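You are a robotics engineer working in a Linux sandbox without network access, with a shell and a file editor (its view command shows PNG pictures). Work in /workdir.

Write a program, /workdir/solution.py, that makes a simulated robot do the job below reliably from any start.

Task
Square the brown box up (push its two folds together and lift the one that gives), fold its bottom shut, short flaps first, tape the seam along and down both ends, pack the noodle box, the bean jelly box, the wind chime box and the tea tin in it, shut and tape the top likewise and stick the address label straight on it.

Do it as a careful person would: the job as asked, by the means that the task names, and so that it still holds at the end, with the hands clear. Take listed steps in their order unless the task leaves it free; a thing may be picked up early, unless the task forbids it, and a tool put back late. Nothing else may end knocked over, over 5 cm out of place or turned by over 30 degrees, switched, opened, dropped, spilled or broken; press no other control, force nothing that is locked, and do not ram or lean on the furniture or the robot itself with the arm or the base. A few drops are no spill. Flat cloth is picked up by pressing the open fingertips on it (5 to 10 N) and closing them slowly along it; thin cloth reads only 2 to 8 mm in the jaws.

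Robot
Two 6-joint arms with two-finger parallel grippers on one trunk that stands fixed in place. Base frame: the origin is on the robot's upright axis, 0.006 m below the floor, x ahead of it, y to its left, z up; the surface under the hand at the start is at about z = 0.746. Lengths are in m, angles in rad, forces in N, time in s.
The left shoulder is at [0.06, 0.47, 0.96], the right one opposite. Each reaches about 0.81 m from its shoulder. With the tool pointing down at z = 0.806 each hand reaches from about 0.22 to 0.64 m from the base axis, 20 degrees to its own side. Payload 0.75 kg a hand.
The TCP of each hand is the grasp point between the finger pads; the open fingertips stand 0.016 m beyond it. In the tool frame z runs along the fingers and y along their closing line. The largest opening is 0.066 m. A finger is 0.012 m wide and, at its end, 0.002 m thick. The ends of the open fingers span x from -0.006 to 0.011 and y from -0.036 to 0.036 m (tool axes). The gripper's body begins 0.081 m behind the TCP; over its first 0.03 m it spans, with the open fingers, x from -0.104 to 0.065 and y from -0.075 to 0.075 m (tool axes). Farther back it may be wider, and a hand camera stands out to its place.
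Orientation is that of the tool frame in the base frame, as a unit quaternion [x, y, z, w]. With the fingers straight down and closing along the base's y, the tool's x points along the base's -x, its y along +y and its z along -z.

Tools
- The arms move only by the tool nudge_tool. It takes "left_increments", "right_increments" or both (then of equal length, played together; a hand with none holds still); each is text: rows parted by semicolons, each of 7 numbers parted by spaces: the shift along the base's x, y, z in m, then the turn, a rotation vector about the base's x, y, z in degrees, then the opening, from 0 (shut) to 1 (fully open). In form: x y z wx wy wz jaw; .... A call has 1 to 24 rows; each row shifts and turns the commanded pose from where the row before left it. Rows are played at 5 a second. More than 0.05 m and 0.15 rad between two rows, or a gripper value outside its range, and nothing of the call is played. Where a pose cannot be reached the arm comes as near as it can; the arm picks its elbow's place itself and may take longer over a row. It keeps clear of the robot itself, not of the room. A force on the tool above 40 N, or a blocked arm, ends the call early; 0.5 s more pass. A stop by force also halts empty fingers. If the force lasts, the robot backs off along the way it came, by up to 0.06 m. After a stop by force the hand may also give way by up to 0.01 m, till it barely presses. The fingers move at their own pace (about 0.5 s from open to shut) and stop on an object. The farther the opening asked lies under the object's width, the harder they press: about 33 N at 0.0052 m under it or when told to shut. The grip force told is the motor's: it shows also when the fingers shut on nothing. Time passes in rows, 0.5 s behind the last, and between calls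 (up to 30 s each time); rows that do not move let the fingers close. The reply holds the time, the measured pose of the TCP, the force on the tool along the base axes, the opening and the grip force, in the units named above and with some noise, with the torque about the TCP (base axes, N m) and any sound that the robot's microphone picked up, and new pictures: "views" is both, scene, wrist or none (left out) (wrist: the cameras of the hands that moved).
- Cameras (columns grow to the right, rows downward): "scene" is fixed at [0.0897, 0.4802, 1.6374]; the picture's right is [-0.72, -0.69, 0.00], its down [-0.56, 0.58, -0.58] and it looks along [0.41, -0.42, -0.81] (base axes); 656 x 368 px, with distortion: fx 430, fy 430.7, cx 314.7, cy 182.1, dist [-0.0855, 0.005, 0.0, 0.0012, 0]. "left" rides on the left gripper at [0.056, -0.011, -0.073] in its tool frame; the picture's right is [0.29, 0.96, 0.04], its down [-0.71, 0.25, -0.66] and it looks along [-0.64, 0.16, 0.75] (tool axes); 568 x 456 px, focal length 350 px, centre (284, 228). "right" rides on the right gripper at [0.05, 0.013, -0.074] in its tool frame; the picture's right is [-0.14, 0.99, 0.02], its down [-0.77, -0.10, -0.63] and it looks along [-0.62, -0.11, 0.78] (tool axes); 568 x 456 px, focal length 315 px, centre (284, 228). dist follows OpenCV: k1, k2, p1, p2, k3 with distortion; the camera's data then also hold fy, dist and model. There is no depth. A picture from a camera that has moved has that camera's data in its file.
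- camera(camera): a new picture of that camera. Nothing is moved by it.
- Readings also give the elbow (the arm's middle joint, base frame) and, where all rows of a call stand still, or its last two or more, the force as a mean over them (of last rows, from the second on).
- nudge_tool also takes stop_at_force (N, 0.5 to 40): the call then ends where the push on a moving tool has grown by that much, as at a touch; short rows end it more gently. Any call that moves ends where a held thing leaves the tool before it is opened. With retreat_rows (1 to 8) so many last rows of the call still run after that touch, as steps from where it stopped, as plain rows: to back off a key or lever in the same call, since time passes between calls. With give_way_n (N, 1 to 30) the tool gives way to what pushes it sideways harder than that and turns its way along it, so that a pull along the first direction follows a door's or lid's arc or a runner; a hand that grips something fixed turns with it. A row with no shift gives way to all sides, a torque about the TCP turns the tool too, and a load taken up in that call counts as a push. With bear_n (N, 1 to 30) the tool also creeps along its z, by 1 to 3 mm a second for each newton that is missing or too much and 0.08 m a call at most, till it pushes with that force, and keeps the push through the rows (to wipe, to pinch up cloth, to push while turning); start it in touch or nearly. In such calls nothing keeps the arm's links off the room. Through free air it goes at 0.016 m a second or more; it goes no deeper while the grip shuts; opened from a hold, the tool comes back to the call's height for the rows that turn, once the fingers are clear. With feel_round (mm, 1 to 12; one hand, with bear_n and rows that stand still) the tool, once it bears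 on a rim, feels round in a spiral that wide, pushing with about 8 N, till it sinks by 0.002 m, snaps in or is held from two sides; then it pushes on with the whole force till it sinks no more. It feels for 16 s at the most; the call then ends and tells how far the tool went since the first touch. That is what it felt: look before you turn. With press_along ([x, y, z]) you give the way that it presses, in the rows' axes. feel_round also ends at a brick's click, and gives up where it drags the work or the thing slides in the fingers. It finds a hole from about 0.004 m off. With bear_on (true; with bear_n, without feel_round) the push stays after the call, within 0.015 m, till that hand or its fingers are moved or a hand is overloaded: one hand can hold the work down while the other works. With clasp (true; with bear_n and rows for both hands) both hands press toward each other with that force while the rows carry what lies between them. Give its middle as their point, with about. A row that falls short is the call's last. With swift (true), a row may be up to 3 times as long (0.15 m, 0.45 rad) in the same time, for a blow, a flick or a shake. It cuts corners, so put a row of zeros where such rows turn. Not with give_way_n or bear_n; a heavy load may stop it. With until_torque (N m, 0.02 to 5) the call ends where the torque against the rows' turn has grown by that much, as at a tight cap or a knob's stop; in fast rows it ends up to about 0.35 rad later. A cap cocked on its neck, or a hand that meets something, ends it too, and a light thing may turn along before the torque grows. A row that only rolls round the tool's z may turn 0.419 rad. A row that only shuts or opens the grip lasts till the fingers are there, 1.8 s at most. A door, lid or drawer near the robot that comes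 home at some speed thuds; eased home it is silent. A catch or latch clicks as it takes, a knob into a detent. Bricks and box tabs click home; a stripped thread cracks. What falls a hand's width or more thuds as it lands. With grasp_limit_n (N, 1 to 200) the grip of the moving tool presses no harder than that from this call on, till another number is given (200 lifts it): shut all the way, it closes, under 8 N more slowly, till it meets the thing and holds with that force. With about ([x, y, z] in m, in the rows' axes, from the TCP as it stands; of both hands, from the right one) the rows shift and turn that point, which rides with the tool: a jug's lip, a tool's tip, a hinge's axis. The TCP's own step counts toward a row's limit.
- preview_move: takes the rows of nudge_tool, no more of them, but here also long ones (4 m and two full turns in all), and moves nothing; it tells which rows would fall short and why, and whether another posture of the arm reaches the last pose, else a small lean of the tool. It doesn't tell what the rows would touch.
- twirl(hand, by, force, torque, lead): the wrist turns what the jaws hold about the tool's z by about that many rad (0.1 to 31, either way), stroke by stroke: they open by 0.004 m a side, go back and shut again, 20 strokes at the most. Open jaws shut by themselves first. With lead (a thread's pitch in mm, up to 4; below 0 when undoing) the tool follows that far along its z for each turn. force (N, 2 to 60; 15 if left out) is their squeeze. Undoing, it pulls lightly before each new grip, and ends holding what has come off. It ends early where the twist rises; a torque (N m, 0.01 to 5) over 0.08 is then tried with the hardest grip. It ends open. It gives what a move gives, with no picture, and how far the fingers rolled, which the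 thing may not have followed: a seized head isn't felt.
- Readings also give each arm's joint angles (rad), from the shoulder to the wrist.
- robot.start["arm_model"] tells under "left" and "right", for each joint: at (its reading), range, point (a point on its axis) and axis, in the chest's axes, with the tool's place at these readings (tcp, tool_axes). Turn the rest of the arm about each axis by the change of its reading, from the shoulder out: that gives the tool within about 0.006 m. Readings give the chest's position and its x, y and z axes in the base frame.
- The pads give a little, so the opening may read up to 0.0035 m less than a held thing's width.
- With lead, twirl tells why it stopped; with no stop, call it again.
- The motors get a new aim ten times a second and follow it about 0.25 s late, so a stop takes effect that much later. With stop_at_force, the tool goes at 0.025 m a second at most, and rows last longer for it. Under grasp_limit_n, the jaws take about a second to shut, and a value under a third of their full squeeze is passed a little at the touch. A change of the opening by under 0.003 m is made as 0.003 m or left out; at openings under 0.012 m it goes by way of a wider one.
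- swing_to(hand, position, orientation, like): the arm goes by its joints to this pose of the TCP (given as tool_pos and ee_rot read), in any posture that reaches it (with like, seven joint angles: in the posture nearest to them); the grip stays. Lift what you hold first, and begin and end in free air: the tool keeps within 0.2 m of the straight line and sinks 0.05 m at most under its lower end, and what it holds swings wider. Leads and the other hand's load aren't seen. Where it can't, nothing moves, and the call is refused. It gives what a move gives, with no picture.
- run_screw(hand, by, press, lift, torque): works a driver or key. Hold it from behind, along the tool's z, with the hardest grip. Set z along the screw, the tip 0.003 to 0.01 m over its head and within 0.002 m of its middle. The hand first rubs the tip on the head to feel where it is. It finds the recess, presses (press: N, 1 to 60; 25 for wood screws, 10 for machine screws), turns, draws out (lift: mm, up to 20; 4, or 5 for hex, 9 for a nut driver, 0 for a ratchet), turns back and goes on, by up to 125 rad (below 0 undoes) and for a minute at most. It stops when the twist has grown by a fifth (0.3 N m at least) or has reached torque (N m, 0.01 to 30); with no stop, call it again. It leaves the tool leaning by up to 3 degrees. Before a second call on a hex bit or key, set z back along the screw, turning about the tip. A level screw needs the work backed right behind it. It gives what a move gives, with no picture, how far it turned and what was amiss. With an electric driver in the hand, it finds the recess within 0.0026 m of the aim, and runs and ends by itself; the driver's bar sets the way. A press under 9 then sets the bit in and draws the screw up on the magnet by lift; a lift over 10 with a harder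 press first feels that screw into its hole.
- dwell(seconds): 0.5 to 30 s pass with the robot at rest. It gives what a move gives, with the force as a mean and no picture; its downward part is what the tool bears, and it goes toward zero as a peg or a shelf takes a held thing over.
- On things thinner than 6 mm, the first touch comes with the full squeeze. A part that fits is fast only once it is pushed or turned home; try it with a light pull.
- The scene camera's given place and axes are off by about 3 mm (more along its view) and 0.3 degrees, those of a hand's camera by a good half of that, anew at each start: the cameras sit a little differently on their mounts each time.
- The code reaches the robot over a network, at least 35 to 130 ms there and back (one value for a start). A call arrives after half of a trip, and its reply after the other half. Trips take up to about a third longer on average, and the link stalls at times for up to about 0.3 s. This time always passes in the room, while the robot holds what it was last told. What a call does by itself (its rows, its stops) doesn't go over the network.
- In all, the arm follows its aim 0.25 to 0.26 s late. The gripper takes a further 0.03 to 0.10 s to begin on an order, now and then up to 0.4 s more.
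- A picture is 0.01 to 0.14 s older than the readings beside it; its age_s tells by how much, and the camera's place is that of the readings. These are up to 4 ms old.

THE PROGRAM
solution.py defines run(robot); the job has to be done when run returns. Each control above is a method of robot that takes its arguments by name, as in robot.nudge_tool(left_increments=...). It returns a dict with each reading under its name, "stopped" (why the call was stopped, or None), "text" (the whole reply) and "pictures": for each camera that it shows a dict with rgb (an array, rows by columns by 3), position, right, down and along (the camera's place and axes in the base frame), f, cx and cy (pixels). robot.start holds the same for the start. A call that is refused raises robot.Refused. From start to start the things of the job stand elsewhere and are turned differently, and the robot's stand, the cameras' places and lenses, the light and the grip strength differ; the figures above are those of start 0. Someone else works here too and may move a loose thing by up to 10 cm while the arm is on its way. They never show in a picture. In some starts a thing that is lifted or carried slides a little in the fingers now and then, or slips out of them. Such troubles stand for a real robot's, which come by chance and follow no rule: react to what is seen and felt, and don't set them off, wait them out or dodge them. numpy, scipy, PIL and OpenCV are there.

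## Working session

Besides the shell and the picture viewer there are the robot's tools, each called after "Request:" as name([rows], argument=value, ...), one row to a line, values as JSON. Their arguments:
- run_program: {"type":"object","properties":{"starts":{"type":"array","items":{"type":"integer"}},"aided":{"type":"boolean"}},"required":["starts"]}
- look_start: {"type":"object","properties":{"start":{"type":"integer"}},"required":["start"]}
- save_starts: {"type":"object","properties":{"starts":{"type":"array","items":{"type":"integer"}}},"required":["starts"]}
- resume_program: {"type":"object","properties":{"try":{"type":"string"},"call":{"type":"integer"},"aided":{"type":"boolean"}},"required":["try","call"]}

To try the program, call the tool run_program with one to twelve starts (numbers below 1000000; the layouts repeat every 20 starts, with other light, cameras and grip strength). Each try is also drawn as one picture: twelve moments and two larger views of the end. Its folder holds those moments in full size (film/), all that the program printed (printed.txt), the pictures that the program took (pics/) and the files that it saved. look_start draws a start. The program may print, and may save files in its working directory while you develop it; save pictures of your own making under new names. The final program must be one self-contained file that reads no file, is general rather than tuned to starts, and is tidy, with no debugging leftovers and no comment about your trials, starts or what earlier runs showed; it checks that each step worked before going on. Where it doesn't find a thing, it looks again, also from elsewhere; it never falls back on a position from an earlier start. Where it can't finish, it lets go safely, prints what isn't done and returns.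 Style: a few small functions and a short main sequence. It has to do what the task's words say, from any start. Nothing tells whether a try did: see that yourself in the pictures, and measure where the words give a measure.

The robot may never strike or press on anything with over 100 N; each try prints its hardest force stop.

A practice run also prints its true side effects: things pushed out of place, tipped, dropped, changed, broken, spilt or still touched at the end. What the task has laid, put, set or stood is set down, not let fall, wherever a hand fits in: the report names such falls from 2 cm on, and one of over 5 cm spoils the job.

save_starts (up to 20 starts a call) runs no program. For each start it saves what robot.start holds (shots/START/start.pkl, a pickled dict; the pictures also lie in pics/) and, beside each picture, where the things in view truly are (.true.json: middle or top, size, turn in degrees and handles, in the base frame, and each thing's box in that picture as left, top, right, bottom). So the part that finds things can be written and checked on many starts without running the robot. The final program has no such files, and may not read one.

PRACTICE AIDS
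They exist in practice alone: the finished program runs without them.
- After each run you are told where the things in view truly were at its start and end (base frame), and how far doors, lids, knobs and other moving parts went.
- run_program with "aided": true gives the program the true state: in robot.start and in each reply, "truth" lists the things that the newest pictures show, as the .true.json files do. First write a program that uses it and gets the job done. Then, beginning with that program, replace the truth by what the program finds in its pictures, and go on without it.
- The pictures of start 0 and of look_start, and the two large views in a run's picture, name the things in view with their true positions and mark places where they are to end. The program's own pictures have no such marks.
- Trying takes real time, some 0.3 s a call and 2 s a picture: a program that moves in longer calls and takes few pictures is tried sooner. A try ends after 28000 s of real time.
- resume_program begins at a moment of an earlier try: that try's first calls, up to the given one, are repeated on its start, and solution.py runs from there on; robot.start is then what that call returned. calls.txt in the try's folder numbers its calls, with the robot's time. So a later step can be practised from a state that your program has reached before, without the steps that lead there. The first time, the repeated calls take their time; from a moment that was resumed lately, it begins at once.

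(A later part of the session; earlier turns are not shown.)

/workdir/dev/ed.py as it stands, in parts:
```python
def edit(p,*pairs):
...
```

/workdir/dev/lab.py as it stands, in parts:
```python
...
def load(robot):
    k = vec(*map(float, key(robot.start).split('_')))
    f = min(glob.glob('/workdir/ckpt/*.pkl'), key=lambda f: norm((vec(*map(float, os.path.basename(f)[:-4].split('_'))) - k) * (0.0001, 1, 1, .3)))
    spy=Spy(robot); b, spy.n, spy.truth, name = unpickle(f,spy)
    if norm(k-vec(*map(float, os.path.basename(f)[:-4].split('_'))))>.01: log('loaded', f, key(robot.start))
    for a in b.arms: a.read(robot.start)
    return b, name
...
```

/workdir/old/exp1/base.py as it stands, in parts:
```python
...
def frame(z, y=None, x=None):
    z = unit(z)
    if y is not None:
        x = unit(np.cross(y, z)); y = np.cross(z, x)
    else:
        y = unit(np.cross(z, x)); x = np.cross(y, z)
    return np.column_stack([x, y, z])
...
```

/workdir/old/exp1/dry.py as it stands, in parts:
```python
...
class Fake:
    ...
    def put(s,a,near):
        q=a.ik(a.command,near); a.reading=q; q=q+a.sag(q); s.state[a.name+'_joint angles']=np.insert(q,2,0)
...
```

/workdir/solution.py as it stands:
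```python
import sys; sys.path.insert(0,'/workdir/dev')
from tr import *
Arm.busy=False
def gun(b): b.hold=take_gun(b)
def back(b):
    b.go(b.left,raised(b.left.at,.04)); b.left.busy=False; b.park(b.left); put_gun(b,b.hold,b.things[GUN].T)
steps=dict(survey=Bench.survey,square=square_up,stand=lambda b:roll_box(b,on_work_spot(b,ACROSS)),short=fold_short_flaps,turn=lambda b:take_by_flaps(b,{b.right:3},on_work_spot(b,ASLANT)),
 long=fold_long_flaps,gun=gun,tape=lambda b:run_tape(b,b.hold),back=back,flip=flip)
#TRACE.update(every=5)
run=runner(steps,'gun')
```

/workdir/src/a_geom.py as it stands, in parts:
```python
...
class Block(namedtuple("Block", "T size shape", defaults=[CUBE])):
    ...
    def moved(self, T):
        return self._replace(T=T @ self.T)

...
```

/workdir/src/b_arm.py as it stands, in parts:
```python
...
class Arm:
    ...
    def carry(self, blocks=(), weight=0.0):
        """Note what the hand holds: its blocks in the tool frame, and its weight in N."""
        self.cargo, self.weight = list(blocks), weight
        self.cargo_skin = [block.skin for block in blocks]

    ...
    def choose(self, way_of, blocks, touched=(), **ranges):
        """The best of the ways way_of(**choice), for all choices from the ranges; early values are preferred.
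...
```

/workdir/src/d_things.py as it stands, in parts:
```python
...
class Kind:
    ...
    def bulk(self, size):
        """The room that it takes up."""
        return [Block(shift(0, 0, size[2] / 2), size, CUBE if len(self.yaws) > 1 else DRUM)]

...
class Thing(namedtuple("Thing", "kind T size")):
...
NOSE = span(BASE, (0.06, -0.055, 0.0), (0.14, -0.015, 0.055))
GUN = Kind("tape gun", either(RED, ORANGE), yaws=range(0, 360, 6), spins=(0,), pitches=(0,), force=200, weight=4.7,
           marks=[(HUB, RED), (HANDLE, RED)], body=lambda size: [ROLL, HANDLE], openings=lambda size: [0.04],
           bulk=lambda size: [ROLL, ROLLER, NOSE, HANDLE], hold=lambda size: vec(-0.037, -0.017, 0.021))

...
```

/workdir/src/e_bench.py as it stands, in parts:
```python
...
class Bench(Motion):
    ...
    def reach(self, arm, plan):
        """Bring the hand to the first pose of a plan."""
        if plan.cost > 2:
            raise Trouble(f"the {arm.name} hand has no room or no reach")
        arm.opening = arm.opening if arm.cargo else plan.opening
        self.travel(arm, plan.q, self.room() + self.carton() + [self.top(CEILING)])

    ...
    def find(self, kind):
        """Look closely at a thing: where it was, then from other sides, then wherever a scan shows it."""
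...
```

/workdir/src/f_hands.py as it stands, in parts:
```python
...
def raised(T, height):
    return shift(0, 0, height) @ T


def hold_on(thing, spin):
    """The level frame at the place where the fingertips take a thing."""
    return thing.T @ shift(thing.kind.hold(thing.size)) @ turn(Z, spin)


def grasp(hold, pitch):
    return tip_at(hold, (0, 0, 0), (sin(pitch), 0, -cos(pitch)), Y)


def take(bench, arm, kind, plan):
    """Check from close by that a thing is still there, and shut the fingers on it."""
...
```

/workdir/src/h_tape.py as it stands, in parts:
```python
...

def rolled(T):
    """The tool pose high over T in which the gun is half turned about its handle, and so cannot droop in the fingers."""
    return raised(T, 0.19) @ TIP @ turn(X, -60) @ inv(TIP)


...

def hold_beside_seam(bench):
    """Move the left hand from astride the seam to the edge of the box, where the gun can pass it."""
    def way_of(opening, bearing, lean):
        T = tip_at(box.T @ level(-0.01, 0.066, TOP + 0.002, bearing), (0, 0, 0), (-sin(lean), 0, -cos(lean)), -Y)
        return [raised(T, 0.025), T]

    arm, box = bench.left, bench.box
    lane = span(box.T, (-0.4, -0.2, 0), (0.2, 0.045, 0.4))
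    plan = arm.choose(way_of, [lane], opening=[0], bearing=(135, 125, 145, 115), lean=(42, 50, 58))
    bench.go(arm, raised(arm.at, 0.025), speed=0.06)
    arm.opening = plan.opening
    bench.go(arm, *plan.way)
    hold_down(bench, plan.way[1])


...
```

```bash
cd /workdir && cat dev/lab.py dev/tr.py dev/dry.py dev/dry_more.py dev/ed.py dev/data.py dry.sh logs.sh ckpt/index.txt
```

```text
"""Development helpers: loads src/*.py into this namespace, logs, truth."""
import glob, pickle, sys, traceback
for _f in sorted(glob.glob('/workdir/src/*.py')):
    exec(compile(open(_f).read(), _f, 'exec'))
np.set_printoptions(precision=3, suppress=True, linewidth=200)
_log = None; DRY = False
def log(*a):
    global _log
    if _log is None: _log = open('log.txt', 'a')
    print(*a, file=_log, flush=True)
STD = ('clock','left_','right_','chest','left joints','right joints')
class Spy:
    """Counts calls and logs anything unusual in replies."""
    def __init__(s, robot, n=0): s._r = robot; s.n = n; s.start = robot.start; s.Refused = robot.Refused; s.truth = {}
    def __getattr__(s, name):
        def call(**kw):
            s.n += 1
            r = getattr(s._r, name)(**kw)
            extra = [l for l in r['text'].split('\n') if not l.startswith(STD+('stops so far',)) and l != 'taken']
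            if 'left_torque' in r: print(s.n,r['clock'],*[v for a in('left','right') for k in('_joint angles','_contact_force','_torque') for v in r[a+k]],file=open('readings.txt','a'))
            if extra: log('  #', s.n, name, extra)
            if r['pictures'] and 'truth' in r: s.fresh = {t['name']: t for t in r['truth']}; s.truth.update(s.fresh)
            return r
        return call
def box_state(spy, cams=('scene',)):
    T = {}
    for c in cams: spy.camera(camera=c); T.update(spy.fresh)
    s = ' '.join(''.join(w[0] for w in n.split()[2:]) + '=%.0f' % t['now'] for n, t in sorted(T.items(), key=lambda k: k[0].split()[::-1]) if 'now' in t)
    b = T.get('brown box'); i = T.get('brown box inside')
    return f"[{spy.n}] {s} | " + (f"{b['centre']} {b['yaw']} {b['tilt']}" if b else '') + (f" in {i['top']} {i['yaw']}" if i else '')
def err(arm): return ((arm.at - arm.aim)[:3, 3] * 1000).round(1)
def ortho(v, T, xr, yr, res=0.0004, grid=0.02):
    """Picture resampled on the xy plane of pose T, x to the right and y up, with a grid."""
    xs = np.arange(*xr, res); ys = np.arange(*yr, res)[::-1]
    G = np.stack([*np.meshgrid(xs, ys), np.zeros((len(ys), len(xs)))], -1)
    im = np.nan_to_num(v.sample(v.project(apply(T, G)))).astype(np.uint8)[..., ::-1].copy()
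    if grid:
        o = im.copy()
        for g in np.arange(np.ceil(xr[0]/grid), xr[1]/grid) * grid:
            c = int((g - xr[0]) / res); cv2.line(o, (c, 0), (c, len(ys)), (0, 255, 0) if abs(g) > 1e-6 else (0, 0, 255))
        for g in np.arange(np.ceil(yr[0]/grid), yr[1]/grid) * grid:
            r = int((ys[0] - g) / res); cv2.line(o, (0, r), (len(xs), r), (0, 255, 0) if abs(g) > 1e-6 else (0, 0, 255))
        im = cv2.addWeighted(im, 0.7, o, 0.3, 0)
        for g in np.arange(np.ceil(xr[0]/grid), xr[1]/grid) * grid: cv2.putText(im, '%d' % round(g*1000), (int((g - xr[0]) / res) + 1, 10), 0, 0.35, (0, 0, 255))
        for g in np.arange(np.ceil(yr[0]/grid), yr[1]/grid) * grid: cv2.putText(im, '%d' % round(g*1000), (1, int((ys[0] - g) / res) - 1), 0, 0.35, (0, 0, 255))
    return im
import os
KINDS={k.name:k for k in (NOODLES,JELLY,CHIME,TIN,GUN,LABEL)}
class _P(pickle.Pickler):
    def persistent_id(s,o): return o.name if isinstance(o,Kind) else 'robot' if isinstance(o,Spy) else None
def unpickle(f,spy=None):
    u=pickle.Unpickler(open(f,'rb')); u.persistent_load=lambda n:KINDS.get(n,spy); return u.load()
def dump(o,f): _P(open(f,'wb')).dump(o)
def save(b, name):
    """Checkpoint: resume with resume_program(try, call=n)."""
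    spy = b.robot; r = b.call('dwell',seconds=0.5)
    print(name, os.path.basename(os.getcwd()), spy.n, key(r), file=open('/workdir/ckpt/index.txt', 'a'))
    dump((b, spy.n, spy.truth, name), '/workdir/ckpt/%s.pkl' % key(r))
    log('CKPT', name, os.path.basename(os.getcwd()), spy.n, 't=%.0f'%r['clock'])
def key(r): return '%.1f_%.4f_%.4f_%.4f' % (r['clock'], sum(r['left_tool_pos']), sum(r['right_tool_pos']), sum(r['left_joint angles'])+sum(r['right_joint angles']))
def load(robot):
    k = vec(*map(float, key(robot.start).split('_')))
    f = min(glob.glob('/workdir/ckpt/*.pkl'), key=lambda f: norm((vec(*map(float, os.path.basename(f)[:-4].split('_'))) - k) * (0.0001, 1, 1, .3)))
    spy=Spy(robot); b, spy.n, spy.truth, name = unpickle(f,spy)
    if norm(k-vec(*map(float, os.path.basename(f)[:-4].split('_'))))>.01: log('loaded', f, key(robot.start))
    for a in b.arms: a.read(robot.start)
    return b, name
def guard(f):
    def run(robot):
        try: f(robot)
        except Exception as e: log('FAIL',repr(e)[:200],'>'.join(f'{x.name}:{x.lineno}' for x in traceback.extract_tb(e.__traceback__) if '/src/' in x.filename or not isinstance(e,Trouble)))
    return run
def thing(spy,name):
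    t=spy.truth.get(name,{}); return {k:t[k] for k in ('centre','yaw','tilt','handles','size') if k in t}
ROLLER0=vec(.1415,-.0505,.029)
def true_gun_in_hand(spy,R):
    """tool pose in the gun frame"""
    spy.camera(camera='right'); t=spy.truth['red tape gun']; c,h=apply(inv(R.at),[t['centre'],t['handles'][0]])
    x=unit((c-h)*(1,0,1)); T=pose((c[0],0.017,c[2]),np.column_stack([x,Y,np.cross(x,Y)]))@shift(0,0,-.029)
    return inv(T)
def true_flat(spy,name,cam='scene'):
    spy.camera(camera=cam); t=spy.truth[name]; return level(*t['centre'][:2],t['foot_top_z'][0],t['yaw'])
def true_box(spy,cams=('scene',)):
    """frame: x left->right wall, y front->back, z toward the bottom flaps; returns T, a"""
    T={}
    for c in dict.fromkeys(cams+('left','right')):
        if c in cams or sum('brown box' in n for n in T)<5: spy.camera(camera=c); T.update(spy.fresh)
    if sum('brown box' in n for n in T)<3: return BASE,np.nan
    walls={k:T['brown box %s wall'%k] for k in ('left','right','back') if 'brown box %s wall'%k in T}
    a=np.mean([180-w['now'] if k=='back' else w['now'] for k,w in walls.items()]) if walls else 90
    s=vec(cos(a),sin(a),0); n=vec(sin(a),-cos(a),0)
    mid={'front':-.08*s-.002*Y,'back':.08*s+.002*Y,'left':-.115*X-.002*n,'right':.115*X+.002*n}
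    P=[(mid['front'],T['brown box']['centre'])] if 'brown box' in T else []
    P+=[(mid[k],w['centre']) for k,w in walls.items()]
    for k in mid:
        for e,sg in (('bottom',1),('top',-1)):
            f=T.get(f'brown box {k} {e} flap')
            if f: P.append((mid[k]+sg*Z*(.0505 if k in('front','back') else .0465),f['pivot']))
    A,Bm=np.array(P).transpose(1,0,2); Rm=Rotation.align_vectors(Bm-Bm.mean(0),A-A.mean(0))[0].as_matrix()
    return pose(Bm.mean(0)-Rm@A.mean(0),Rm),a
def ptxt(T): return f"{T[:3,3].round(3)} yaw {yaw_of(T):.1f} up {T[2,:3].round(2)}"
"""Wraps the program's functions so that they log against the truth."""
import sys,time; sys.path.insert(0,'/workdir/dev')
import lab; from lab import *
TRUE={'noodle box':('noodle box',90,180),'bean jelly box':('bean jelly box',90,180),'wind chime box':('wind chime box',0,90),'tea tin':('tea tin',0,1e-3),'tape gun':('red tape gun',0,360),'address label':('address label',0,360)}
def wrapm(owner,name):
    def deco(f):
        old=getattr(owner,name); setattr(owner,name,lambda *a,**k:f(old,*a,**k))
    return deco
def off(b,t):
    n,dy,per=TRUE[t.kind.name]; tr=b.robot.truth.get(n)
    return f"{n.split()[-2]} {np.r_[(t.T[:2,3]-tr['centre'][:2])*1e3,wrap(yaw_of(t.T)-tr['yaw']-dy,per)].round().astype(int)}" if tr else n
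def short(c): return ' '.join(f"{k[:4]}={v:.3g}" if np.isscalar(v) else '' for k,v in (c or {}).items())
LAST={}
lab.print=lambda *a,**k: print(*a,**k) if k else log('  >',*[np.round(x,4) if isinstance(x,(float,np.ndarray)) else x for x in a])
@wrapm(lab,'fit')
def _(old,views,blocks_of,guess,doubt,colour,hidden,*a,**k):
    r=old(views,blocks_of,guess,doubt,colour,hidden,*a,**k); LAST.setdefault('fits',[]).append((r,views,blocks_of(r.values),hidden)); return r
def keep(b,tag):
    F=LAST.pop('fits',[])
    if F: r,views,blocks,hidden=max(F,key=lambda f:f[0].share); dump((r,[strip(v) for v in views],blocks,b),'fit_%03d_%s.pkl'%(b.robot.n,tag))
    return [int(f[0].share*100) for f in F]
def strip(v):
    w=View.__new__(View); w.__dict__={k:x for k,x in v.__dict__.items() if k not in('rgb','tint','lightness')}; return w
@wrapm(Bench,'locate')
def _(old,b,kind,views,near=None):
    LAST.pop('fits',0); t,s=old(b,kind,views,near); log('  locate',off(b,t),'%.2f'%s,'near' if near else '')
    if near or s<.6: keep(b,kind.name.split()[-2])
    return t,s
@wrapm(Bench,'calibrate')
def _(old,b,views):
    r=old(b,views); from data import true_flatbox
    if b.robot.truth: log('  cal',((r.values[:4]-true_flatbox(b.robot.truth))*(1e3,1e3,1e3,1)).round(1),'%.2f'%r.share)
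    dump(([strip(v) for v in views],b,b.robot.truth),'scan.pkl'); keep(b,'cal'); return r
@wrapm(Bench,'find_box')
def _(old,b,*a,**k):
    LAST.pop('fits',0); before=b.box
    try: return old(b,*a,**k)
    finally:
        s=f"  box {keep(b,'box')} moved {((b.box.T-before.T)[:2,3]*1e3).round()} {wrap(yaw_of(b.box.T)-yaw_of(before.T)):.0f} c={b.box.corner:.0f} {b.box.upper.round().astype(int)}"
        if b.robot.truth:
            T,c=true_box(b.robot,('scene','left','right')); s+=f" err {((b.box.T-T)[:3,3]*1e3).round()} {wrap(yaw_of(b.box.T)-yaw_of(T),180):.1f} "+flaps_txt(b.robot.truth)
        log(s)
def flaps_txt(T):
    g=lambda n:'%.0f'%T[n]['now'] if n in T else '?'
    return 'c='+g('brown box left wall')+''.join(f" {e[0]}["+' '.join(g(f'brown box {w} {e} flap') for w in('right','back','left','front'))+']' for e in('bottom','top'))
@wrapm(Motion,'call')
def _(old,m,control,arms=(),**k):
    try: return old(m,control,arms,**k)
    except Trouble as e: log('  !',m.robot.n,str(e)[:150]); raise
def runner(steps,last=None):
    @guard
    def run(robot):
        if robot.start['clock']<.01:
            spy=Spy(robot); spy.truth={t['name']:t for t in robot.start.get('truth',[])}; b=Bench(spy); todo=list(steps)
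        else: b,name=load(robot); todo=list(steps)[list(steps).index(name)+1:]
        for name in todo:
            steps[name](b); save(b,name)
            if name==last: break
    return run
@wrapm(Bench,'reach')
def _(old,b,arm,plan):
    if plan.cost>.45 or VERBOSE and plan.way and len(plan.way)>1: log(f'  plan {arm.name} {plan.cost:.2f}',short(plan.choice),why(b,arm,plan))
    return old(b,arm,plan)
VERBOSE=True
def why(b,arm,plan):
    if plan.q is None or not plan.way or plan.cost<.3: return ''
    Q=list(itertools.accumulate(plan.way[1:], lambda near, T: arm.ik(T, near), initial=plan.q)); k=int(np.argmax([arm.strain(q) for q in Q]))
    G=[clearance(arm.hand_points(T,plan.opening),b.room()+b.loose()) for T in plan.way]
    return f"(strain {arm.strain(Q[k]):.2f}@{k}/{len(Q)} d={norm(arm.links(Q[k])[1]-arm.shoulder):.3f} q={Q[k].round(1)}; gap {min(G)*1e3:.0f}@{np.argmin(G)})"
@wrapm(Bench,'refine')
def _(old,b,thing,views,*a):
    if a: LAST.pop('fits',0)
    t,s=old(b,thing,views,*a)
    if a: log('  close',off(b,t),keep(b,'close'),'change',((t.T-thing.T)[:2,3]*1e3).round(1))
    return t,s
@wrapm(lab,'set_aside')
def _(old,b,kind,points):
    T=b.things[kind].T; log('  set aside',kind.name); old(b,kind,points); log('  by',(b.things[kind].T-T)[:2,3])
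TRACE={}   # every, cams, upto: split slow moves and log after each part
def tipof(a,T=BASE): return (apply(inv(T)@a.at,TIP[:3,3])*1e3).round().astype(int)
@wrapm(Motion,'move')
def _(old,m,ways,speed=.1):
    n=len(next(iter(ways.values())))
    if not TRACE or speed>=.1: return old(m,ways,speed)
    k=TRACE.get('every',1)
    for i in range(0,n,k):
        old(m,{a:w[i:i+k] for a,w in ways.items()},speed); r=m.call('dwell',seconds=.5)
        T,c=true_box(m.robot,TRACE.get('cams',('scene',)))
        if 'show' in TRACE: log(f'   {min(i+k,n)}/{n} #{m.robot.n}',TRACE['show'](m,T,c,r))
        else: log(f'   {min(i+k,n)}/{n} #{m.robot.n}',flaps_txt(m.robot.truth),T[:3,3].round(3),'%.0f'%yaw_of(T),T[2,:3].round(2),*[f"{a.name[0]}{err(a).round().astype(int)}{np.round(r[a.name+'_contact_force']).astype(int)}" for a in ways])
        TRACE['upto']=TRACE.get('upto',99)-1
        if TRACE['upto']<=0: raise Trouble('trace over')
"""Kinematics-only run with true places: python3 dev/dry.py first last [layouts]"""
import sys,os,time; sys.path.insert(0,'/workdir/dev'); sys.path.insert(0,'/workdir')
os.makedirs('/workdir/tmp/dry',exist_ok=True); os.chdir('/workdir/tmp/dry')
import lab; from data import *
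import solution, tr; tr.TRACE.clear()
tr.log=lambda *a: OUT.append(' '.join(map(str,a)).strip()); tr.VERBOSE='-v' in sys.argv; args=[a for a in sys.argv[1:] if a!='-v']
class Fake:
    class Refused(Exception): pass
    def __init__(s,start): s.start=start; s.state=dict(start); s.t=0; s.n=0; s.truth={}
    def out(s,dt):
        s.t+=dt; s.n+=1
        for a in s.b.arms:
            s.state[a.name+'_joint angles']=np.insert(a.wanted,2,0); s.state[a.name+'_gripper_width']=a.opening
            if a.opening==0:
                for t in s.b.things.values():
                    if norm(apply(t.T,t.kind.hold(t.size) if t.kind is not LABEL else (0,0,9))-apply(a.aim,TIP[:3,3]))<.01: s.state[a.name+'_gripper_width']=np.ptp(t.blocks()[-1].moved(inv(a.aim)).corners[:,1])
                if a.cargo: s.state[a.name+'_gripper_width']=a.width
        return dict(s.state,text='',stopped=None)
    def swing_to(s,**k): return s.out(2)
    def nudge_tool(s,**k): return s.out(.6+max(v.count(';')+1 for v in k.values() if isinstance(v,str))/5)
    def dwell(s,seconds): return s.out(seconds)
Bench.snap=lambda b,arm=None: None
Bench.locate=lambda b,kind,views,near=None:(b.things[kind],1)
Bench.refine=lambda b,t,*a:(t,1)
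def fb(b,**k):
    for a in b.arms:
        if not a.cargo: b.look(a,b.box.T[:3,3],0,45,.38)
    return b.box
Bench.find_box=fb
if os.path.exists('/workdir/dev/dry_more.py'): exec(open('/workdir/dev/dry_more.py').read())
names=list(solution.steps); QUIET=[]
if ':' in args[0]: first,args[0]=args[0].split(':'); QUIET=names[:names.index(first)]
if 'square' in QUIET: solution.steps['square']=lambda b: setattr(b,'box',lying_carton(*(apply(b.box.T,(.1,0,0))[:2]*(0,1)+(work_spot(b)[0],0)),b.table[2,3],yaw_of(b.box.T),90))
for s,T in layouts():
    if args[1:] and str(s) not in args[1:]: continue
    OUT=[]; f=Fake(pickle.load(open(f'/workdir/shots/{s}/start.pkl','rb'))); b=f.b=Bench(f); p=true_flatbox(T); t0=time.time()
    b.box=lying_carton(*p,2); b.table=shift(np.clip(p[0]-.16,.235,.325),0,p[2])
    T.setdefault('red tape gun',dict(centre=[p[0]+.04,-.44],yaw=10,size=[0,0,0]))
    for n,(k,dy) in TRUE.items(): b.things[k]=Thing(k,level(*T[n]['centre'][:2],p[2],T[n]['yaw']+dy),vec(*T[n]['size'])[[1,0,2] if dy else [0,1,2]] if len(k.size) else vec())
    b.homes=dict(b.things)
    for a in b.arms: b.swing(a,PARKED)
    try:
        for name in names[1:names.index(args[0])+1]:
            k=len(OUT); solution.steps[name](b)
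            if len(OUT)>k: OUT.insert(k,f'[{name}]')
            OUT[:]=[o for o in OUT if not o.startswith('>')]
            if name in QUIET: OUT.clear()
    except Trouble as e: OUT.append(f'FAIL [{name}] {e} @'+'>'.join(x.name for x in traceback.extract_tb(e.__traceback__) if '/src/' in x.filename))
    print(s,'t=%.0f cpu=%.0f'%(f.t,time.time()-t0),' | '.join(OUT),flush=True)
_hd=lab.hold_down
def hd(b,T):
    try: _hd(b,T)
    except Trouble as e:
        if 'level' not in str(e): raise
lab.hold_down=hd
def edit(p,*pairs):
    import glob; p=p if '/' in p else glob.glob('/workdir/src/'+p+'*.py')[0]
    s=open(p).read()
    for a,b in zip(pairs[::2],pairs[1::2]):
        if isinstance(a,tuple): i=s.index(a[0]); j=s.index(a[1],i) if a[1] else len(s); s=s[:i]+b+s[j:]; continue
        assert s.count(a)==1,(s.count(a),a)
        s=s.replace(a,b)
    open(p,'w').write(s)
import sys; sys.path.insert(0,'/workdir/dev')
from lab import *
def surveys():
    for f in sorted(glob.glob('/workdir/runs/*/survey.pkl')):
        D=pickle.load(open(f,'rb')); arms={n:Arm(n,D['start']) for n in('left','right')}; V=[]
        for e in D['views']:
            for n,a in arms.items(): a.reading,a.width=e['states'][n]
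            v=View(e['pic'],list(arms.values()),arms.get(e['cam'])); v.tag=e['tag']; v.cam=e['cam']; v.truth={t['name']:t for t in e['truth']}; V.append(v)
        yield f.split('/')[-2].split('start')[1],arms,V,D['truth']
def balance(V,z=.74):
    for cam in('scene','left','right'):
        W=[v for v in V if v.cam==cam]; w=np.median(np.vstack([v.table_grey(z) for v in W]),0)
        for v in W: v.white=w
def draw(v,bodies,hidden=None,colour=None,merged=True,zoom=None):
    im=np.ascontiguousarray(v.rgb.clip(0,255).astype(np.uint8)[...,::-1]); h=v.hidden() if hidden is None else hidden
    im[h]=im[h]*.5+(60,0,60)
    if colour: im=np.uint8(im*.6+colour(v)[...,None]*(0,100,100))
    w,n=outline_points(v,bodies,h,merged); P=v.project(w@np.vstack(bodies))
    if zoom:
        K=v.project(np.vstack(bodies)).clip(-50,700); c=(K.max(0)+K.min(0))/2; s=zoom/(np.ptp(K,axis=0).max()*1.3+10); M=np.array([[s,0,zoom/2-s*c[0]],[0,s,zoom/2-s*c[1]]]); im=cv2.warpAffine(im,M,(zoom,zoom),flags=cv2.INTER_CUBIC); P=P*s+M[:,2]
    for p in P: cv2.circle(im,np.int32(p*8),8,(0,255,0),-1,cv2.LINE_AA,3)
    return im
def sheet(ims,cols,sc=1):
    ims=[cv2.resize(i,None,fx=sc,fy=sc,interpolation=cv2.INTER_AREA) for i in ims]; H=max(i.shape[0] for i in ims);W=max(i.shape[1] for i in ims)
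    ims=[np.pad(i,((0,H-i.shape[0]),(0,W-i.shape[1]),(0,0))) for i in ims]
    while len(ims)%cols: ims.append(np.zeros_like(ims[0]))
    cv2.imwrite('/workdir/tmp/a.png',np.vstack([np.hstack(ims[i:i+cols]) for i in range(0,len(ims),cols)]))
def true_flatbox(T):
    P=[(-.08,0,'brown box'),(.0799,0,'brown box back wall'),(-.1151,0,'brown box left wall'),(.115,0,'brown box right wall')]
    for u,w,h in((-.08,'front',.0911),(.0799,'back',.0911),(-.1151,'left',.0872),(.115,'right',.0872)): P+=[(u,h,f'brown box {w} top flap'),(u,-h,f'brown box {w} bottom flap')]
    P=[p for p in P if p[2] in T]; A=np.array([complex(*p[:2]) for p in P]); B=np.array([complex(*T[p[2]]['centre'][:2]) for p in P])
    r=np.sum((B-B.mean())*np.conj(A-A.mean())); r/=abs(r); c=B.mean()-r*A.mean()
    z=np.mean([T[n]['centre'][2]-d for n,d in(('brown box',.002),('brown box back wall',.0116),('brown box left wall',.0088),('brown box right wall',.0048)) if n in T])
    return vec(c.real,c.imag,z,np.degrees(np.angle(r)))
import json
TRUE={'noodle box':(NOODLES,90),'bean jelly box':(JELLY,90),'wind chime box':(CHIME,0),'tea tin':(TIN,0),'red tape gun':(GUN,0),'address label':(LABEL,0)}
def layouts():
    for s in range(20):
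        T={}
        for f in glob.glob(f'/workdir/shots/{s}/pics/*.true.json'):
            J=json.load(open(f)); T.update({t['name']:t for t in (J if isinstance(J,list) else J['things'])})
        for f in glob.glob('/workdir/runs/*/survey.pkl'):
            if int(f.split('/')[-2].split('start')[1])%20==s: T={**pickle.load(open(f,'rb'))['truth'],**T}
        yield s,T
#!/bin/bash
# all layouts on two processors
cd /workdir; export OMP_NUM_THREADS=1 OPENBLAS_NUM_THREADS=1
python3 dev/dry.py "$@" 0 1 2 3 4 5 6 7 8 9 > tmp/d0.txt 2>&1 & python3 dev/dry.py "$@" 10 11 12 13 14 15 16 17 18 19 > tmp/d1.txt 2>&1; wait; cat tmp/d0.txt tmp/d1.txt | cut -c1-${W:-400}
#!/bin/bash
# logs of the newest run (all starts)
cd /workdir; N=${1:-$(ls runs | tail -1 | cut -c1-3)}; for d in runs/${N}_*; do echo "== $(basename $d)"; cat $d/log.txt; done
survey 055_start9 62 101.8_1.9288_0.9365_5.8150
sq0 061_start9 92 151.9_1.4629_0.9551_5.1350
survey 065_start19 62 104.0_1.9312_0.9335_5.7900
exp 065_start19 138 185.5_1.3410_0.9646_5.4220
exp 066_start19 179 236.8_1.3990_0.9981_5.2050
square 070_start19 179 264.2_1.4591_1.1283_7.2170
test 072_start19 215 296.9_1.2891_1.0732_2.4210
test 074_start19 211 315.6_1.3262_1.0832_5.9880
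test 075_start19 210 321.2_1.3424_1.0831_12.0630
test 076_start19 320 422.8_1.3322_1.0847_5.5700
stand 077_start19 213 313.2_1.5336_1.2097_7.2490
fold 078_start19 278 398.1_1.4316_1.2981_7.1480
```

View /workdir/start0/pics/000_scene.png

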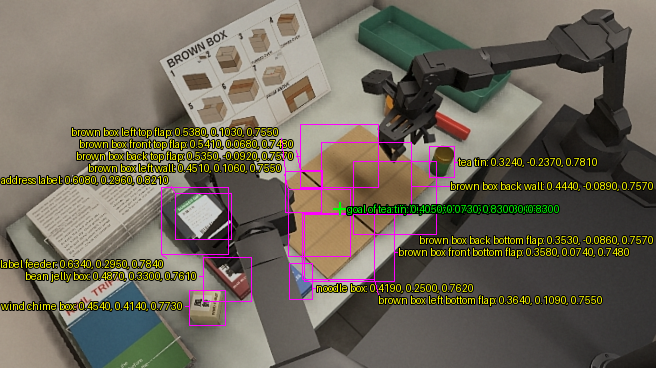

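```bash
cd /workdir && ls old old/exp1; cat old/exp1/exp_tape.py; ls runs | tail -30
```

```text
old:
exp1
lab1.py
src1

old/exp1:
base.py
dry.py
exp_cage.py
exp_fold.py
exp_label.py
exp_letdown.py
exp_open2.py
exp_open3.py
exp_spread.py
exp_square.py
exp_stand.py
exp_stick.py
exp_straddle.py
exp_survey.py
exp_tape.py
mot0.py
vis0.py
import sys; sys.path.insert(0,'/workdir/dev')
from lab import *
@guard
def run(robot):
    m,spy,e=load(robot); L,R=m.arms; S=e['S']
    def flap(a,ang,r=.05,t=50,half=.08,h=.0505): return tip(S,(a.sign*(half-r*sin(ang)+.006*cos(ang)),0,h+r*cos(ang)+.006*sin(ang)),(-a.sign*sin(t),0,-cos(t)),-a.sign*Y)
    m.go(L,flap(L,70),flap(L,45),flap(L,25))
    def strad(x,z,roll): return S@shift(x,-.08,.0545+z)@turn(Y,-roll)@tip(np.eye(4),(.034,0,0),(0,sin(35),-cos(35)),-X)
    m.go(L,shift(0,.02,.05)@L.aim,strad(-.06,.07,25)); log(box_state(spy))
    m.go(L,strad(-.04,.04,35),strad(-.034,.01,20),strad(-.034,-.006,0),speed=.06); log(box_state(spy,('scene','left')),err(L),L.force)
    m.go(R,shift(0,-.05,.08)@R.aim); log(box_state(spy))
    G=flat(0.432,-0.417,0.732,-4)
    GRIP=e['GRIP']=pointing((-0.037,-0.017,0.021),-Z,Y)@inv(TIP); H=G@GRIP
    R.jaw=.6; m.by_joints({R:R.ik(shift(0,0,.15)@H,vec(0,0,1,0,1.5,0))}); m.go(R,shift(0,0,.06)@H); m.settle(R); m.go(R,H,speed=.05);m.set_jaw(R,0,200,3)
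    m.go(R,shift(0,0,.03)@H,speed=.03)
    if not DRY: S,a=true_box(spy); S=e['S']=S@turn(Z,90); log(ptxt(S),a)
    def gun(y,z,lean): return S@pointing((0,y,.0545+z),X,Y)@turn(Z,lean)@shift(-ROLLER0)@GRIP
    m.by_joints({R:R.ik(shift(0,0,.2)@G@turn(X,60)@GRIP,R.goal)},.1)
    m.by_joints({R:R.ik(shift(0,-.2,0)@gun(.14,.03,6),R.goal)},.15); m.go(R,gun(.14,.03,6),gun(.142,-.05,6)); m.settle(R)
    save(m,'tape0',**e)
    def rep(s,cams=('scene','left')):
        st=box_state(spy,cams); log(s,st,'roller',(apply(inv(S)@R.at@inv(GRIP),ROLLER0)*1000-(0,0,54.5)).round(),R.force,[n for n in spy.truth if 'tape' in n])
    def go(*w): m.go(R,*w,speed=.03)
    go(gun(.128,-.05,6)); rep('press')
    go(gun(.128,-.02,6)); rep('up')
    go(gun(.128,0,6),gun(.125,.006,6)); go(gun(.119,.008,6),gun(.10,.006,6)); rep('corner')
    go(gun(.05,.006,6)); rep('top')
    go(gun(0,.006,6)); rep('mid')
    save(m,'tape1',**e)
054_start117
054_start18
054_start3
054_start5
055_start9
056_start9
057_start9
058_start9
059_start9
060_start9
061_start9
062_start9
063_start9
064_start12
064_start3
064_start9
065_start19
066_start19
067_start19
068_start19
069_start19
070_start19
071_start19
072_start19
073_start19
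074_start19
075_start19
076_start19
077_start19
078_start19
```

```bash
cd /workdir && python3 -c "
import pickle; s=pickle.load(open('shots/0/start.pkl','rb')); print(s['arm_model']['right']['range'])"
cat > /tmp/e.py <<'E'
import sys; sys.path.insert(0,'/workdir/dev')
from ed import edit
edit('d','spins=(0,), pitches=(0,), force=200, weight=4.7,','spins=(180, 175, 185, 170, 190), force=200, weight=4.7,',
 'vec(-0.037, -0.017, 0.021)','vec(-0.033, -0.017, 0.021)')
edit('h',('def rolled(T)','def hold_beside_seam'),'''def over_gun(bench, gun):
    def way_of(opening, spin, pitch):
        return [raised(grasp(hold_on(gun, spin), pitch), up) for up in (ABOVE + 0.03, 0)]

    return bench.right.choose(way_of, [], opening=[0.04], spin=GUN.spins, pitch=[0])


def take_gun(bench):
    """Take the gun by its handle, and tell the tool's pose in the gun's frame."""
    arm, plan = bench.right, over_gun(bench, bench.find(GUN))
    here = take(bench, arm, GUN, plan)
    grip = grasp(hold_on(Thing(GUN, BASE, GUN.size), 180), 0)
    arm.carry([block.moved(inv(grip)) for block in GUN.bulk(GUN.size)], GUN.weight)
    bench.go(arm, raised(here, 0.035), speed=0.03)
    bench.go(arm, plan.way[0], speed=0.07)
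    return grip


def put_gun(bench, gun):
    arm, plan = bench.right, over_gun(bench, gun)
    bench.reach(arm, plan)
    put(bench, arm, GUN, plan.way[1], plan.way[1], 0.04)
    bench.go(arm, plan.way[0])


''')
edit('/workdir/solution.py','put_gun(b,b.hold,b.things[GUN].T)','put_gun(b,b.things[GUN])')
E
python3 /tmp/e.py; ./dry.sh long:back
```

```text
[[-3.05433, 3.05433], [-1.81514, 1.22173], [0.0, 0.0], [0.03491, 3.10669], [-3.05433, 3.05433], [-1.8326, 2.19911], [-3.05433, 3.05433]]
0 t=188 cpu=2 [long] | [tape]
1 t=185 cpu=2 [long] | [tape] | [back] | plan right 0.47 open=0.04 spin=180 pitc=0 (strain 0.83@0/2 d=0.520 q=[0.1 0.5 1.3 0.  1.4 2.5]; gap -21@1)
2 t=185 cpu=2 [long] | [tape]
3 t=189 cpu=2 [long] | [tape]
4 t=180 cpu=2 [long] | [tape]
5 t=179 cpu=2 [long] | [tape]
6 t=217 cpu=3 [long] | [tape]
7 t=184 cpu=2 [long] | [tape]
8 t=190 cpu=2 [long] | [tape]
9 t=192 cpu=2 [long] | [tape]
10 t=224 cpu=3 [long] | [gun] | plan right 0.52 open=0.04 spin=190 pitc=0 (strain 0.83@0/2 d=0.425 q=[0.1 0.2 1.8 0.  1.2 2.9]; gap 6@1) | [tape] | [back] | plan right 0.56 open=0.04 spin=190 pitc=0 (strain 0.83@0/2 d=0.425 q=[0.1 0.2 1.8 0.  1.2 2.9]; gap -21@1)
11 t=191 cpu=2 [long] | [tape]
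12 t=182 cpu=2 [long] | [tape]
13 t=181 cpu=2 [long] | [tape]
14 t=191 cpu=2 [long] | [tape]
15 t=180 cpu=2 [long] | [tape]
16 t=192 cpu=2 [long] | [tape]
17 t=184 cpu=2 [long] | [tape]
18 t=183 cpu=2 [long] | [tape]
19 t=181 cpu=2 [long] | [tape]
```

Request:
resume_program(try="077_start19", call=213, aided=true)

```text
start 19: the program ran to its end; ended at 381 s after 39 calls; force stops 0; side effects: gift box back bottom is still touched; gift box front bottom is still touched; picture: runs/079_start19/film.png
truly, at the start (base frame, m): brown box middle [0.409, 0.058, 0.737], turned -84.0 degrees; noodle box middle [0.474, 0.418, 0.751], turned 100.0 degrees; brown box inside top [0.365, 0.054, 0.819], turned -84.0 degrees; bean jelly box middle [0.222, 0.46, 0.75], turned -173.0 degrees; wind chime box middle [0.298, 0.264, 0.762], turned -18.0 degrees; tea tin middle [0.319, -0.286, 0.77], turned -88.0 degrees; address label middle [0.536, 0.302, 0.81], turned -84.0 degrees; brown box back bottom flap middle [0.334, -0.11, 0.746], turned to 0.0 degrees (shut 90.0, open 0.0); brown box front bottom flap middle [0.318, 0.049, 0.737], turned to 0.0 degrees (shut 90.0, open 0.0); brown box back wall middle [0.425, -0.101, 0.746], turned to 178.0 degrees (shut 90.0, open 0.0); brown box left bottom flap middle [0.319, 0.085, 0.744], turned to 0.0 degrees (shut 90.0, open 0.0); brown box left wall middle [0.406, 0.093, 0.744], turned to 2.0 degrees (shut 90.0, open 0.0); brown box back top flap middle [0.516, -0.092, 0.746], turned to 0.0 degrees (shut 90.0, open 0.0); brown box front top flap middle [0.5, 0.067, 0.737], turned to 0.0 degrees (shut 90.0, open 0.0); brown box left top flap middle [0.493, 0.102, 0.744], turned to 0.0 degrees (shut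 90.0, open 0.0); label feeder middle [0.562, 0.304, 0.773], turned -84.0 degrees
truly, at the end (base frame, m): brown box middle [0.392, -0.126, 0.867], turned -18.0 degrees; noodle box middle [0.474, 0.418, 0.751], turned 100.0 degrees; brown box inside top [0.418, -0.049, 0.911], turned -18.0 degrees; bean jelly box middle [0.222, 0.46, 0.75], turned -173.0 degrees; wind chime box middle [0.298, 0.264, 0.762], turned -18.0 degrees; tea tin middle [0.319, -0.286, 0.77], turned -88.0 degrees; address label middle [0.536, 0.302, 0.81], turned -84.0 degrees; brown box back bottom flap middle [0.425, -0.007, 0.924], turned to 80.4 degrees (shut 90.0, open 0.0); brown box front bottom flap middle [0.405, -0.088, 0.917], turned to 90.3 degrees (shut 90.0, open 0.0); brown box right bottom flap middle [0.487, -0.073, 0.913], turned to 90.0 degrees (shut 90.0, open 0.0); brown box left bottom flap middle [0.343, -0.023, 0.913], turned to 90.0 degrees (shut 90.0, open 0.0); brown box back wall middle [0.437, 0.031, 0.867], turned to 87.9 degrees (shut 90.0, open 0.0); brown box right wall middle [0.526, -0.083, 0.867], turned to 92.1 degrees (shut 90.0, open 0.0); brown box left wall middle [0.304, -0.012, 0.867], turned to 92.1 degrees (shut 90.0, open 0.0); brown box front top flap middle [0.393, -0.125, 0.775], turned to 1.8 degrees (shut 90.0, open 0.0); brown box back top flap middle [0.437, 0.031, 0.775], turned to -0.3 degrees (shut 90.0, open 0.0)
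truly, parts that move: brown box back bottom flap turns from 90 (shut) to 0 (open) degrees: 0 at the start, 0 to 80.4 on the way, 80.4 at the end; brown box front bottom flap turns from 90 (shut) to 0 (open) degrees: 0 at the start, 0 to 90.3 on the way, 90.3 at the end; brown box back wall turns from 90 (shut) to 0 (open) degrees: 178 at the start, 87.9 to 178 on the way, 87.9 at the end; brown box left bottom flap turns from 90 (shut) to 0 (open) degrees: 0 at the start, 0 to 148.3 on the way, 90 at the end; brown box left wall turns from 90 (shut) to 0 (open) degrees: 2 at the start, 2 to 92.1 on the way, 92.1 at the end; brown box back top flap turns from 90 (shut) to 0 (open) degrees: 0 at the start, -0.6 to 0.1 on the way, -0.3 at the end; brown box front top flap turns from 90 (shut) to 0 (open) degrees: 0 at the start, 0 to 1.8 on the way, 1.8 at the end; brown box left top flap turns from 90 (shut) to 0 (open) degrees: 0 at the start, 0 to 0 on the way, 0 at the end
```

```bash
cd /workdir && ./logs.sh
```

```text
== 079_start19
  plan left 0.03 open=0.066 
  plan right 0.02 open=0.066 
  box [91] moved [-1.  0.] 0 c=89 [90  1 91  0] err [ 6. -6.  1.] -0.3 c=88 b[90 0 90 0] t[0 -1 0 1]
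CKPT short 079_start19 230 t=347
  plan right 0.30 open=0.04 lean=60 alon=-0.03 spin=1 (strain 0.63@10/11 d=0.547 q=[ 0.6  0.6  1.1  1.   1.8 -1.9]; gap 30@0)
  box [85] moved [ 2. -1.] 0 c=88 [91  1 90  1] err [ 6. -5.  1.] -0.3 c=88 b[90 0 90 0] t[0 -1 0 1]
CKPT turn 079_start19 248 t=370
  plan left 0.03 open=0.066 
  plan right 0.02 open=0.066 
  > hold [0.007 0.018 0.011]
FAIL Trouble('the flaps do not lie level') fold_long_flaps:221>hold_down:233
```

View /workdir/runs/079_start19/film.png

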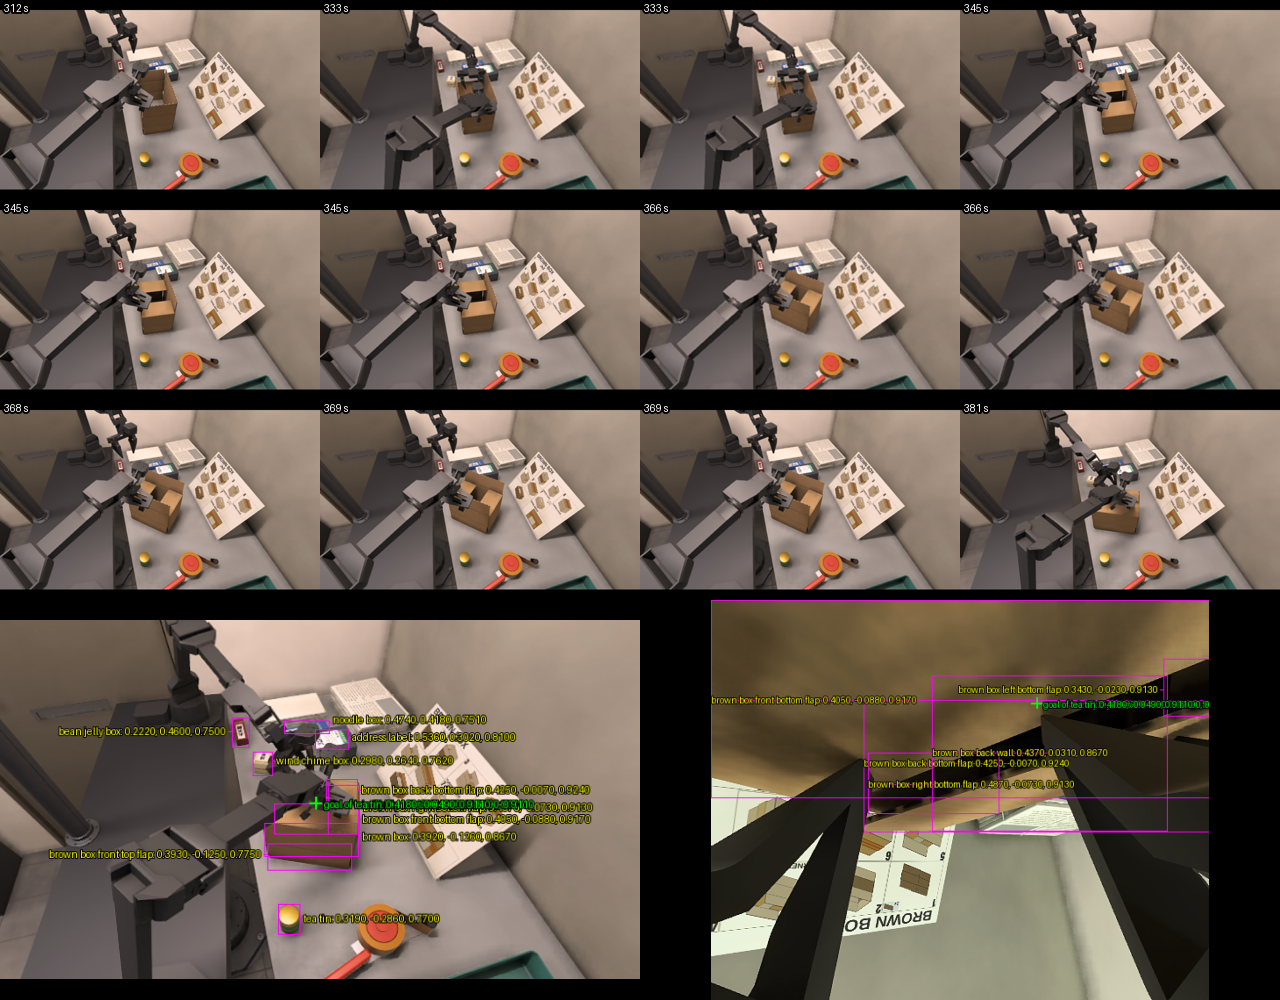

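```bash
cd /workdir && sed -i 's/^#TRACE.update(every=5)/TRACE.update(every=1)/' solution.py
```

```text
(no output)
```

Request:
resume_program(try="079_start19", call=248, aided=true)

```text
start 19: the program ran to its end; ended at 435 s after 73 calls; force stops 0; side effects: gift box back bottom is still touched; gift box front bottom is still touched; gift gun is still touched; picture: runs/080_start19/film.png
truly, at the start (base frame, m): brown box middle [0.409, 0.058, 0.737], turned -84.0 degrees; noodle box middle [0.474, 0.418, 0.751], turned 100.0 degrees; brown box inside top [0.365, 0.054, 0.819], turned -84.0 degrees; bean jelly box middle [0.222, 0.46, 0.75], turned -173.0 degrees; wind chime box middle [0.298, 0.264, 0.762], turned -18.0 degrees; tea tin middle [0.319, -0.286, 0.77], turned -88.0 degrees; address label middle [0.536, 0.302, 0.81], turned -84.0 degrees; brown box back bottom flap middle [0.334, -0.11, 0.746], turned to 0.0 degrees (shut 90.0, open 0.0); brown box front bottom flap middle [0.318, 0.049, 0.737], turned to 0.0 degrees (shut 90.0, open 0.0); brown box back wall middle [0.425, -0.101, 0.746], turned to 178.0 degrees (shut 90.0, open 0.0); brown box left bottom flap middle [0.319, 0.085, 0.744], turned to 0.0 degrees (shut 90.0, open 0.0); brown box left wall middle [0.406, 0.093, 0.744], turned to 2.0 degrees (shut 90.0, open 0.0); brown box back top flap middle [0.516, -0.092, 0.746], turned to 0.0 degrees (shut 90.0, open 0.0); brown box front top flap middle [0.5, 0.067, 0.737], turned to 0.0 degrees (shut 90.0, open 0.0); brown box left top flap middle [0.493, 0.102, 0.744], turned to 0.0 degrees (shut 90.0, open 0.0); label feeder middle [0.562, 0.304, 0.773], turned -84.0 degrees
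truly, at the end (base frame, m): brown box middle [0.378, -0.118, 0.867], turned -23.0 degrees; noodle box middle [0.474, 0.418, 0.751], turned 100.0 degrees; brown box inside top [0.41, -0.043, 0.911], turned -23.0 degrees; bean jelly box middle [0.222, 0.46, 0.75], turned -173.0 degrees; wind chime box middle [0.298, 0.264, 0.762], turned -18.0 degrees; tea tin middle [0.319, -0.286, 0.77], turned -88.0 degrees; address label middle [0.536, 0.302, 0.81], turned -84.0 degrees; brown box back bottom flap middle [0.424, -0.003, 0.924], turned to 80.5 degrees (shut 90.0, open 0.0); brown box left bottom flap middle [0.339, -0.011, 0.914], turned to 89.6 degrees (shut 90.0, open 0.0); red tape gun middle [0.501, -0.364, 0.764], turned 24.0 degrees; brown box front bottom flap middle [0.394, -0.08, 0.918], turned to 89.2 degrees (shut 90.0, open 0.0); brown box back wall middle [0.439, 0.034, 0.867], turned to 88.8 degrees (shut 90.0, open 0.0); brown box left wall middle [0.301, 0.004, 0.867], turned to 91.2 degrees (shut 90.0, open 0.0); brown box right bottom flap middle [0.478, -0.073, 0.913], turned to 89.9 degrees (shut 90.0, open 0.0); brown box right wall middle [0.516, -0.088, 0.867], turned to 91.2 degrees (shut 90.0, open 0.0); brown box back top flap middle [0.44, 0.034, 0.775], turned to -0.8 degrees (shut 90.0, open 0.0)
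truly, parts that move: brown box back bottom flap turns from 90 (shut) to 0 (open) degrees: 0 at the start, 0 to 85.8 on the way, 80.5 at the end; brown box front bottom flap turns from 90 (shut) to 0 (open) degrees: 0 at the start, 0 to 89.3 on the way, 89.2 at the end; brown box back wall turns from 90 (shut) to 0 (open) degrees: 178 at the start, 87.7 to 178 on the way, 88.8 at the end; brown box left bottom flap turns from 90 (shut) to 0 (open) degrees: 0 at the start, 0 to 148.3 on the way, 89.6 at the end; brown box left wall turns from 90 (shut) to 0 (open) degrees: 2 at the start, 2 to 92.3 on the way, 91.2 at the end; brown box back top flap turns from 90 (shut) to 0 (open) degrees: 0 at the start, -0.8 to 0.7 on the way, -0.8 at the end; brown box front top flap turns from 90 (shut) to 0 (open) degrees: 0 at the start, 0 to 3 on the way, 1.8 at the end; brown box left top flap turns from 90 (shut) to 0 (open) degrees: 0 at the start, 0 to 0 on the way, 0 at the end
```

```bash
cd /workdir && ./logs.sh
```

```text
== 080_start19
  plan left 0.03 open=0.066 
  plan right 0.02 open=0.066 
   1/16 #253 c=88 b[90 0 90 0] t[0 0 0 1] [ 0.416 -0.02   0.867] -36 [0. 0. 1.] l[ 1  1 -5][17 -9  0] r[-1  2 -1][ -9 -11  -3]
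   2/16 #256 c=88 b[90 6 90 5] t[0 0 0 1] [ 0.418 -0.018  0.867] -36 [-0. -0.  1.] l[ 2  5 -7][12 -4 -4] r[-2  1 -2][-10 -13  -4]
   3/16 #259 c=88 b[90 11 90 13] t[0 0 0 1] [ 0.42  -0.018  0.867] -36 [-0. -0.  1.] l[ 9 11 -6][ 8  3 -2] r[-2  0 -1][-12 -16  -1]
   4/16 #262 c=88 b[90 15 90 28] t[0 0 0 3] [ 0.418 -0.023  0.867] -36 [-0.  0.  1.] l[12 12 -1][ 3 10 -5] r[-2 -1 -1][-11 -17  -1]
   5/16 #265 c=88 b[90 26 90 38] t[0 -0 0 3] [ 0.418 -0.025  0.867] -37 [-0. -0.  1.] l[13 12  2][-6 16 -4] r[-2 -2  0][-13 -17  -2]
   6/16 #268 c=88 b[90 36 90 50] t[0 -0 0 3] [ 0.417 -0.025  0.867] -36 [0. 0. 1.] l[14 11  6][-7 20  0] r[-2 -2 -2][-14 -17   0]
   7/16 #271 c=88 b[90 46 90 60] t[0 0 0 3] [ 0.417 -0.025  0.867] -36 [-0.  0.  1.] l[14 11  9][-6 17  1] r[-2 -1  0][-11 -17   0]
   8/16 #274 c=88 b[90 60 90 69] t[0 1 0 2] [ 0.418 -0.025  0.867] -36 [0. 0. 1.] l[12  9 10][-3 15  4] r[-1 -1  3][-12 -17   1]
   9/16 #277 c=88 b[90 73 90 79] t[0 1 0 2] [ 0.418 -0.025  0.867] -36 [0. 0. 1.] l[10  6 10][-5 18  3] r[0 0 5][-11 -16   1]
   10/16 #280 c=92 b[90 82 90 88] t[0 1 0 2] [ 0.418 -0.025  0.867] -36 [0. 0. 1.] l[ 8  2 14][ 16 -12   5] r[-6  6  7][-14 -11   2]
   11/16 #283 c=92 b[90 84 90 88] t[0 0 0 1] [ 0.415 -0.028  0.867] -32 [-0. -0.  1.] l[ 5 -2 11][ 14 -14   3] r[-5  8  8][-14  -9   2]
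   12/16 #286 c=92 b[90 83 90 88] t[0 0 0 2] [ 0.413 -0.032  0.867] -29 [-0. -0.  1.] l[6 1 8][ 10 -10   1] r[-2  5  7][-12 -10   2]
   13/16 #289 c=92 b[90 81 90 89] t[0 0 0 2] [ 0.412 -0.035  0.867] -27 [-0. -0.  1.] l[5 2 8][-1  6 -1] r[-2  4  6][-12 -10   3]
   14/16 #292 c=92 b[90 83 90 89] t[0 -0 0 2] [ 0.411 -0.036  0.867] -26 [-0. -0.  1.] l[5 2 8][-6 15  2] r[-2  4  6][-12 -10   2]
   15/16 #295 c=92 b[90 86 90 89] t[0 -0 0 2] [ 0.41  -0.039  0.867] -25 [-0. -0.  1.] l[5 2 7][-6 16  2] r[-1  3  6][-12 -10   2]
   16/16 #298 c=91 b[90 72 90 89] t[0 -0 0 2] [ 0.409 -0.042  0.867] -24 [-0. -0.  1.] l[ 6  3 11][-5 18  4] r[-1  3  6][-11 -10   1]
   1/1 #301 c=91 b[90 80 90 89] t[0 -0 0 2] [ 0.409 -0.042  0.867] -24 [-0. -0.  1.] l[ 7  0 22][ 4 -2 16]
  > hold [0.001 0.005 0.002]
CKPT long 080_start19 303 t=412
  locate tape [ 1 -7  0] 0.72 near
  plan right 0.12 open=0.04 spin=190 pitc=0 
  close tape [ 0 -6  0] [69] change [-0.8  0.9]
   1/1 #317 c=91 b[90 80 90 89] t[0 -1 0 2] [ 0.408 -0.042  0.867] -23 [-0. -0.  1.] r[-1  1  1][1 0 5]
   1/1 #320 c=91 b[90 80 90 89] t[0 -1 0 2] [ 0.408 -0.042  0.867] -23 [-0. -0.  1.] r[-1  1  1][4 1 6]
FAIL Missed('the fingers did not shut well on the tape gun') take_gun:16>take:39
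```

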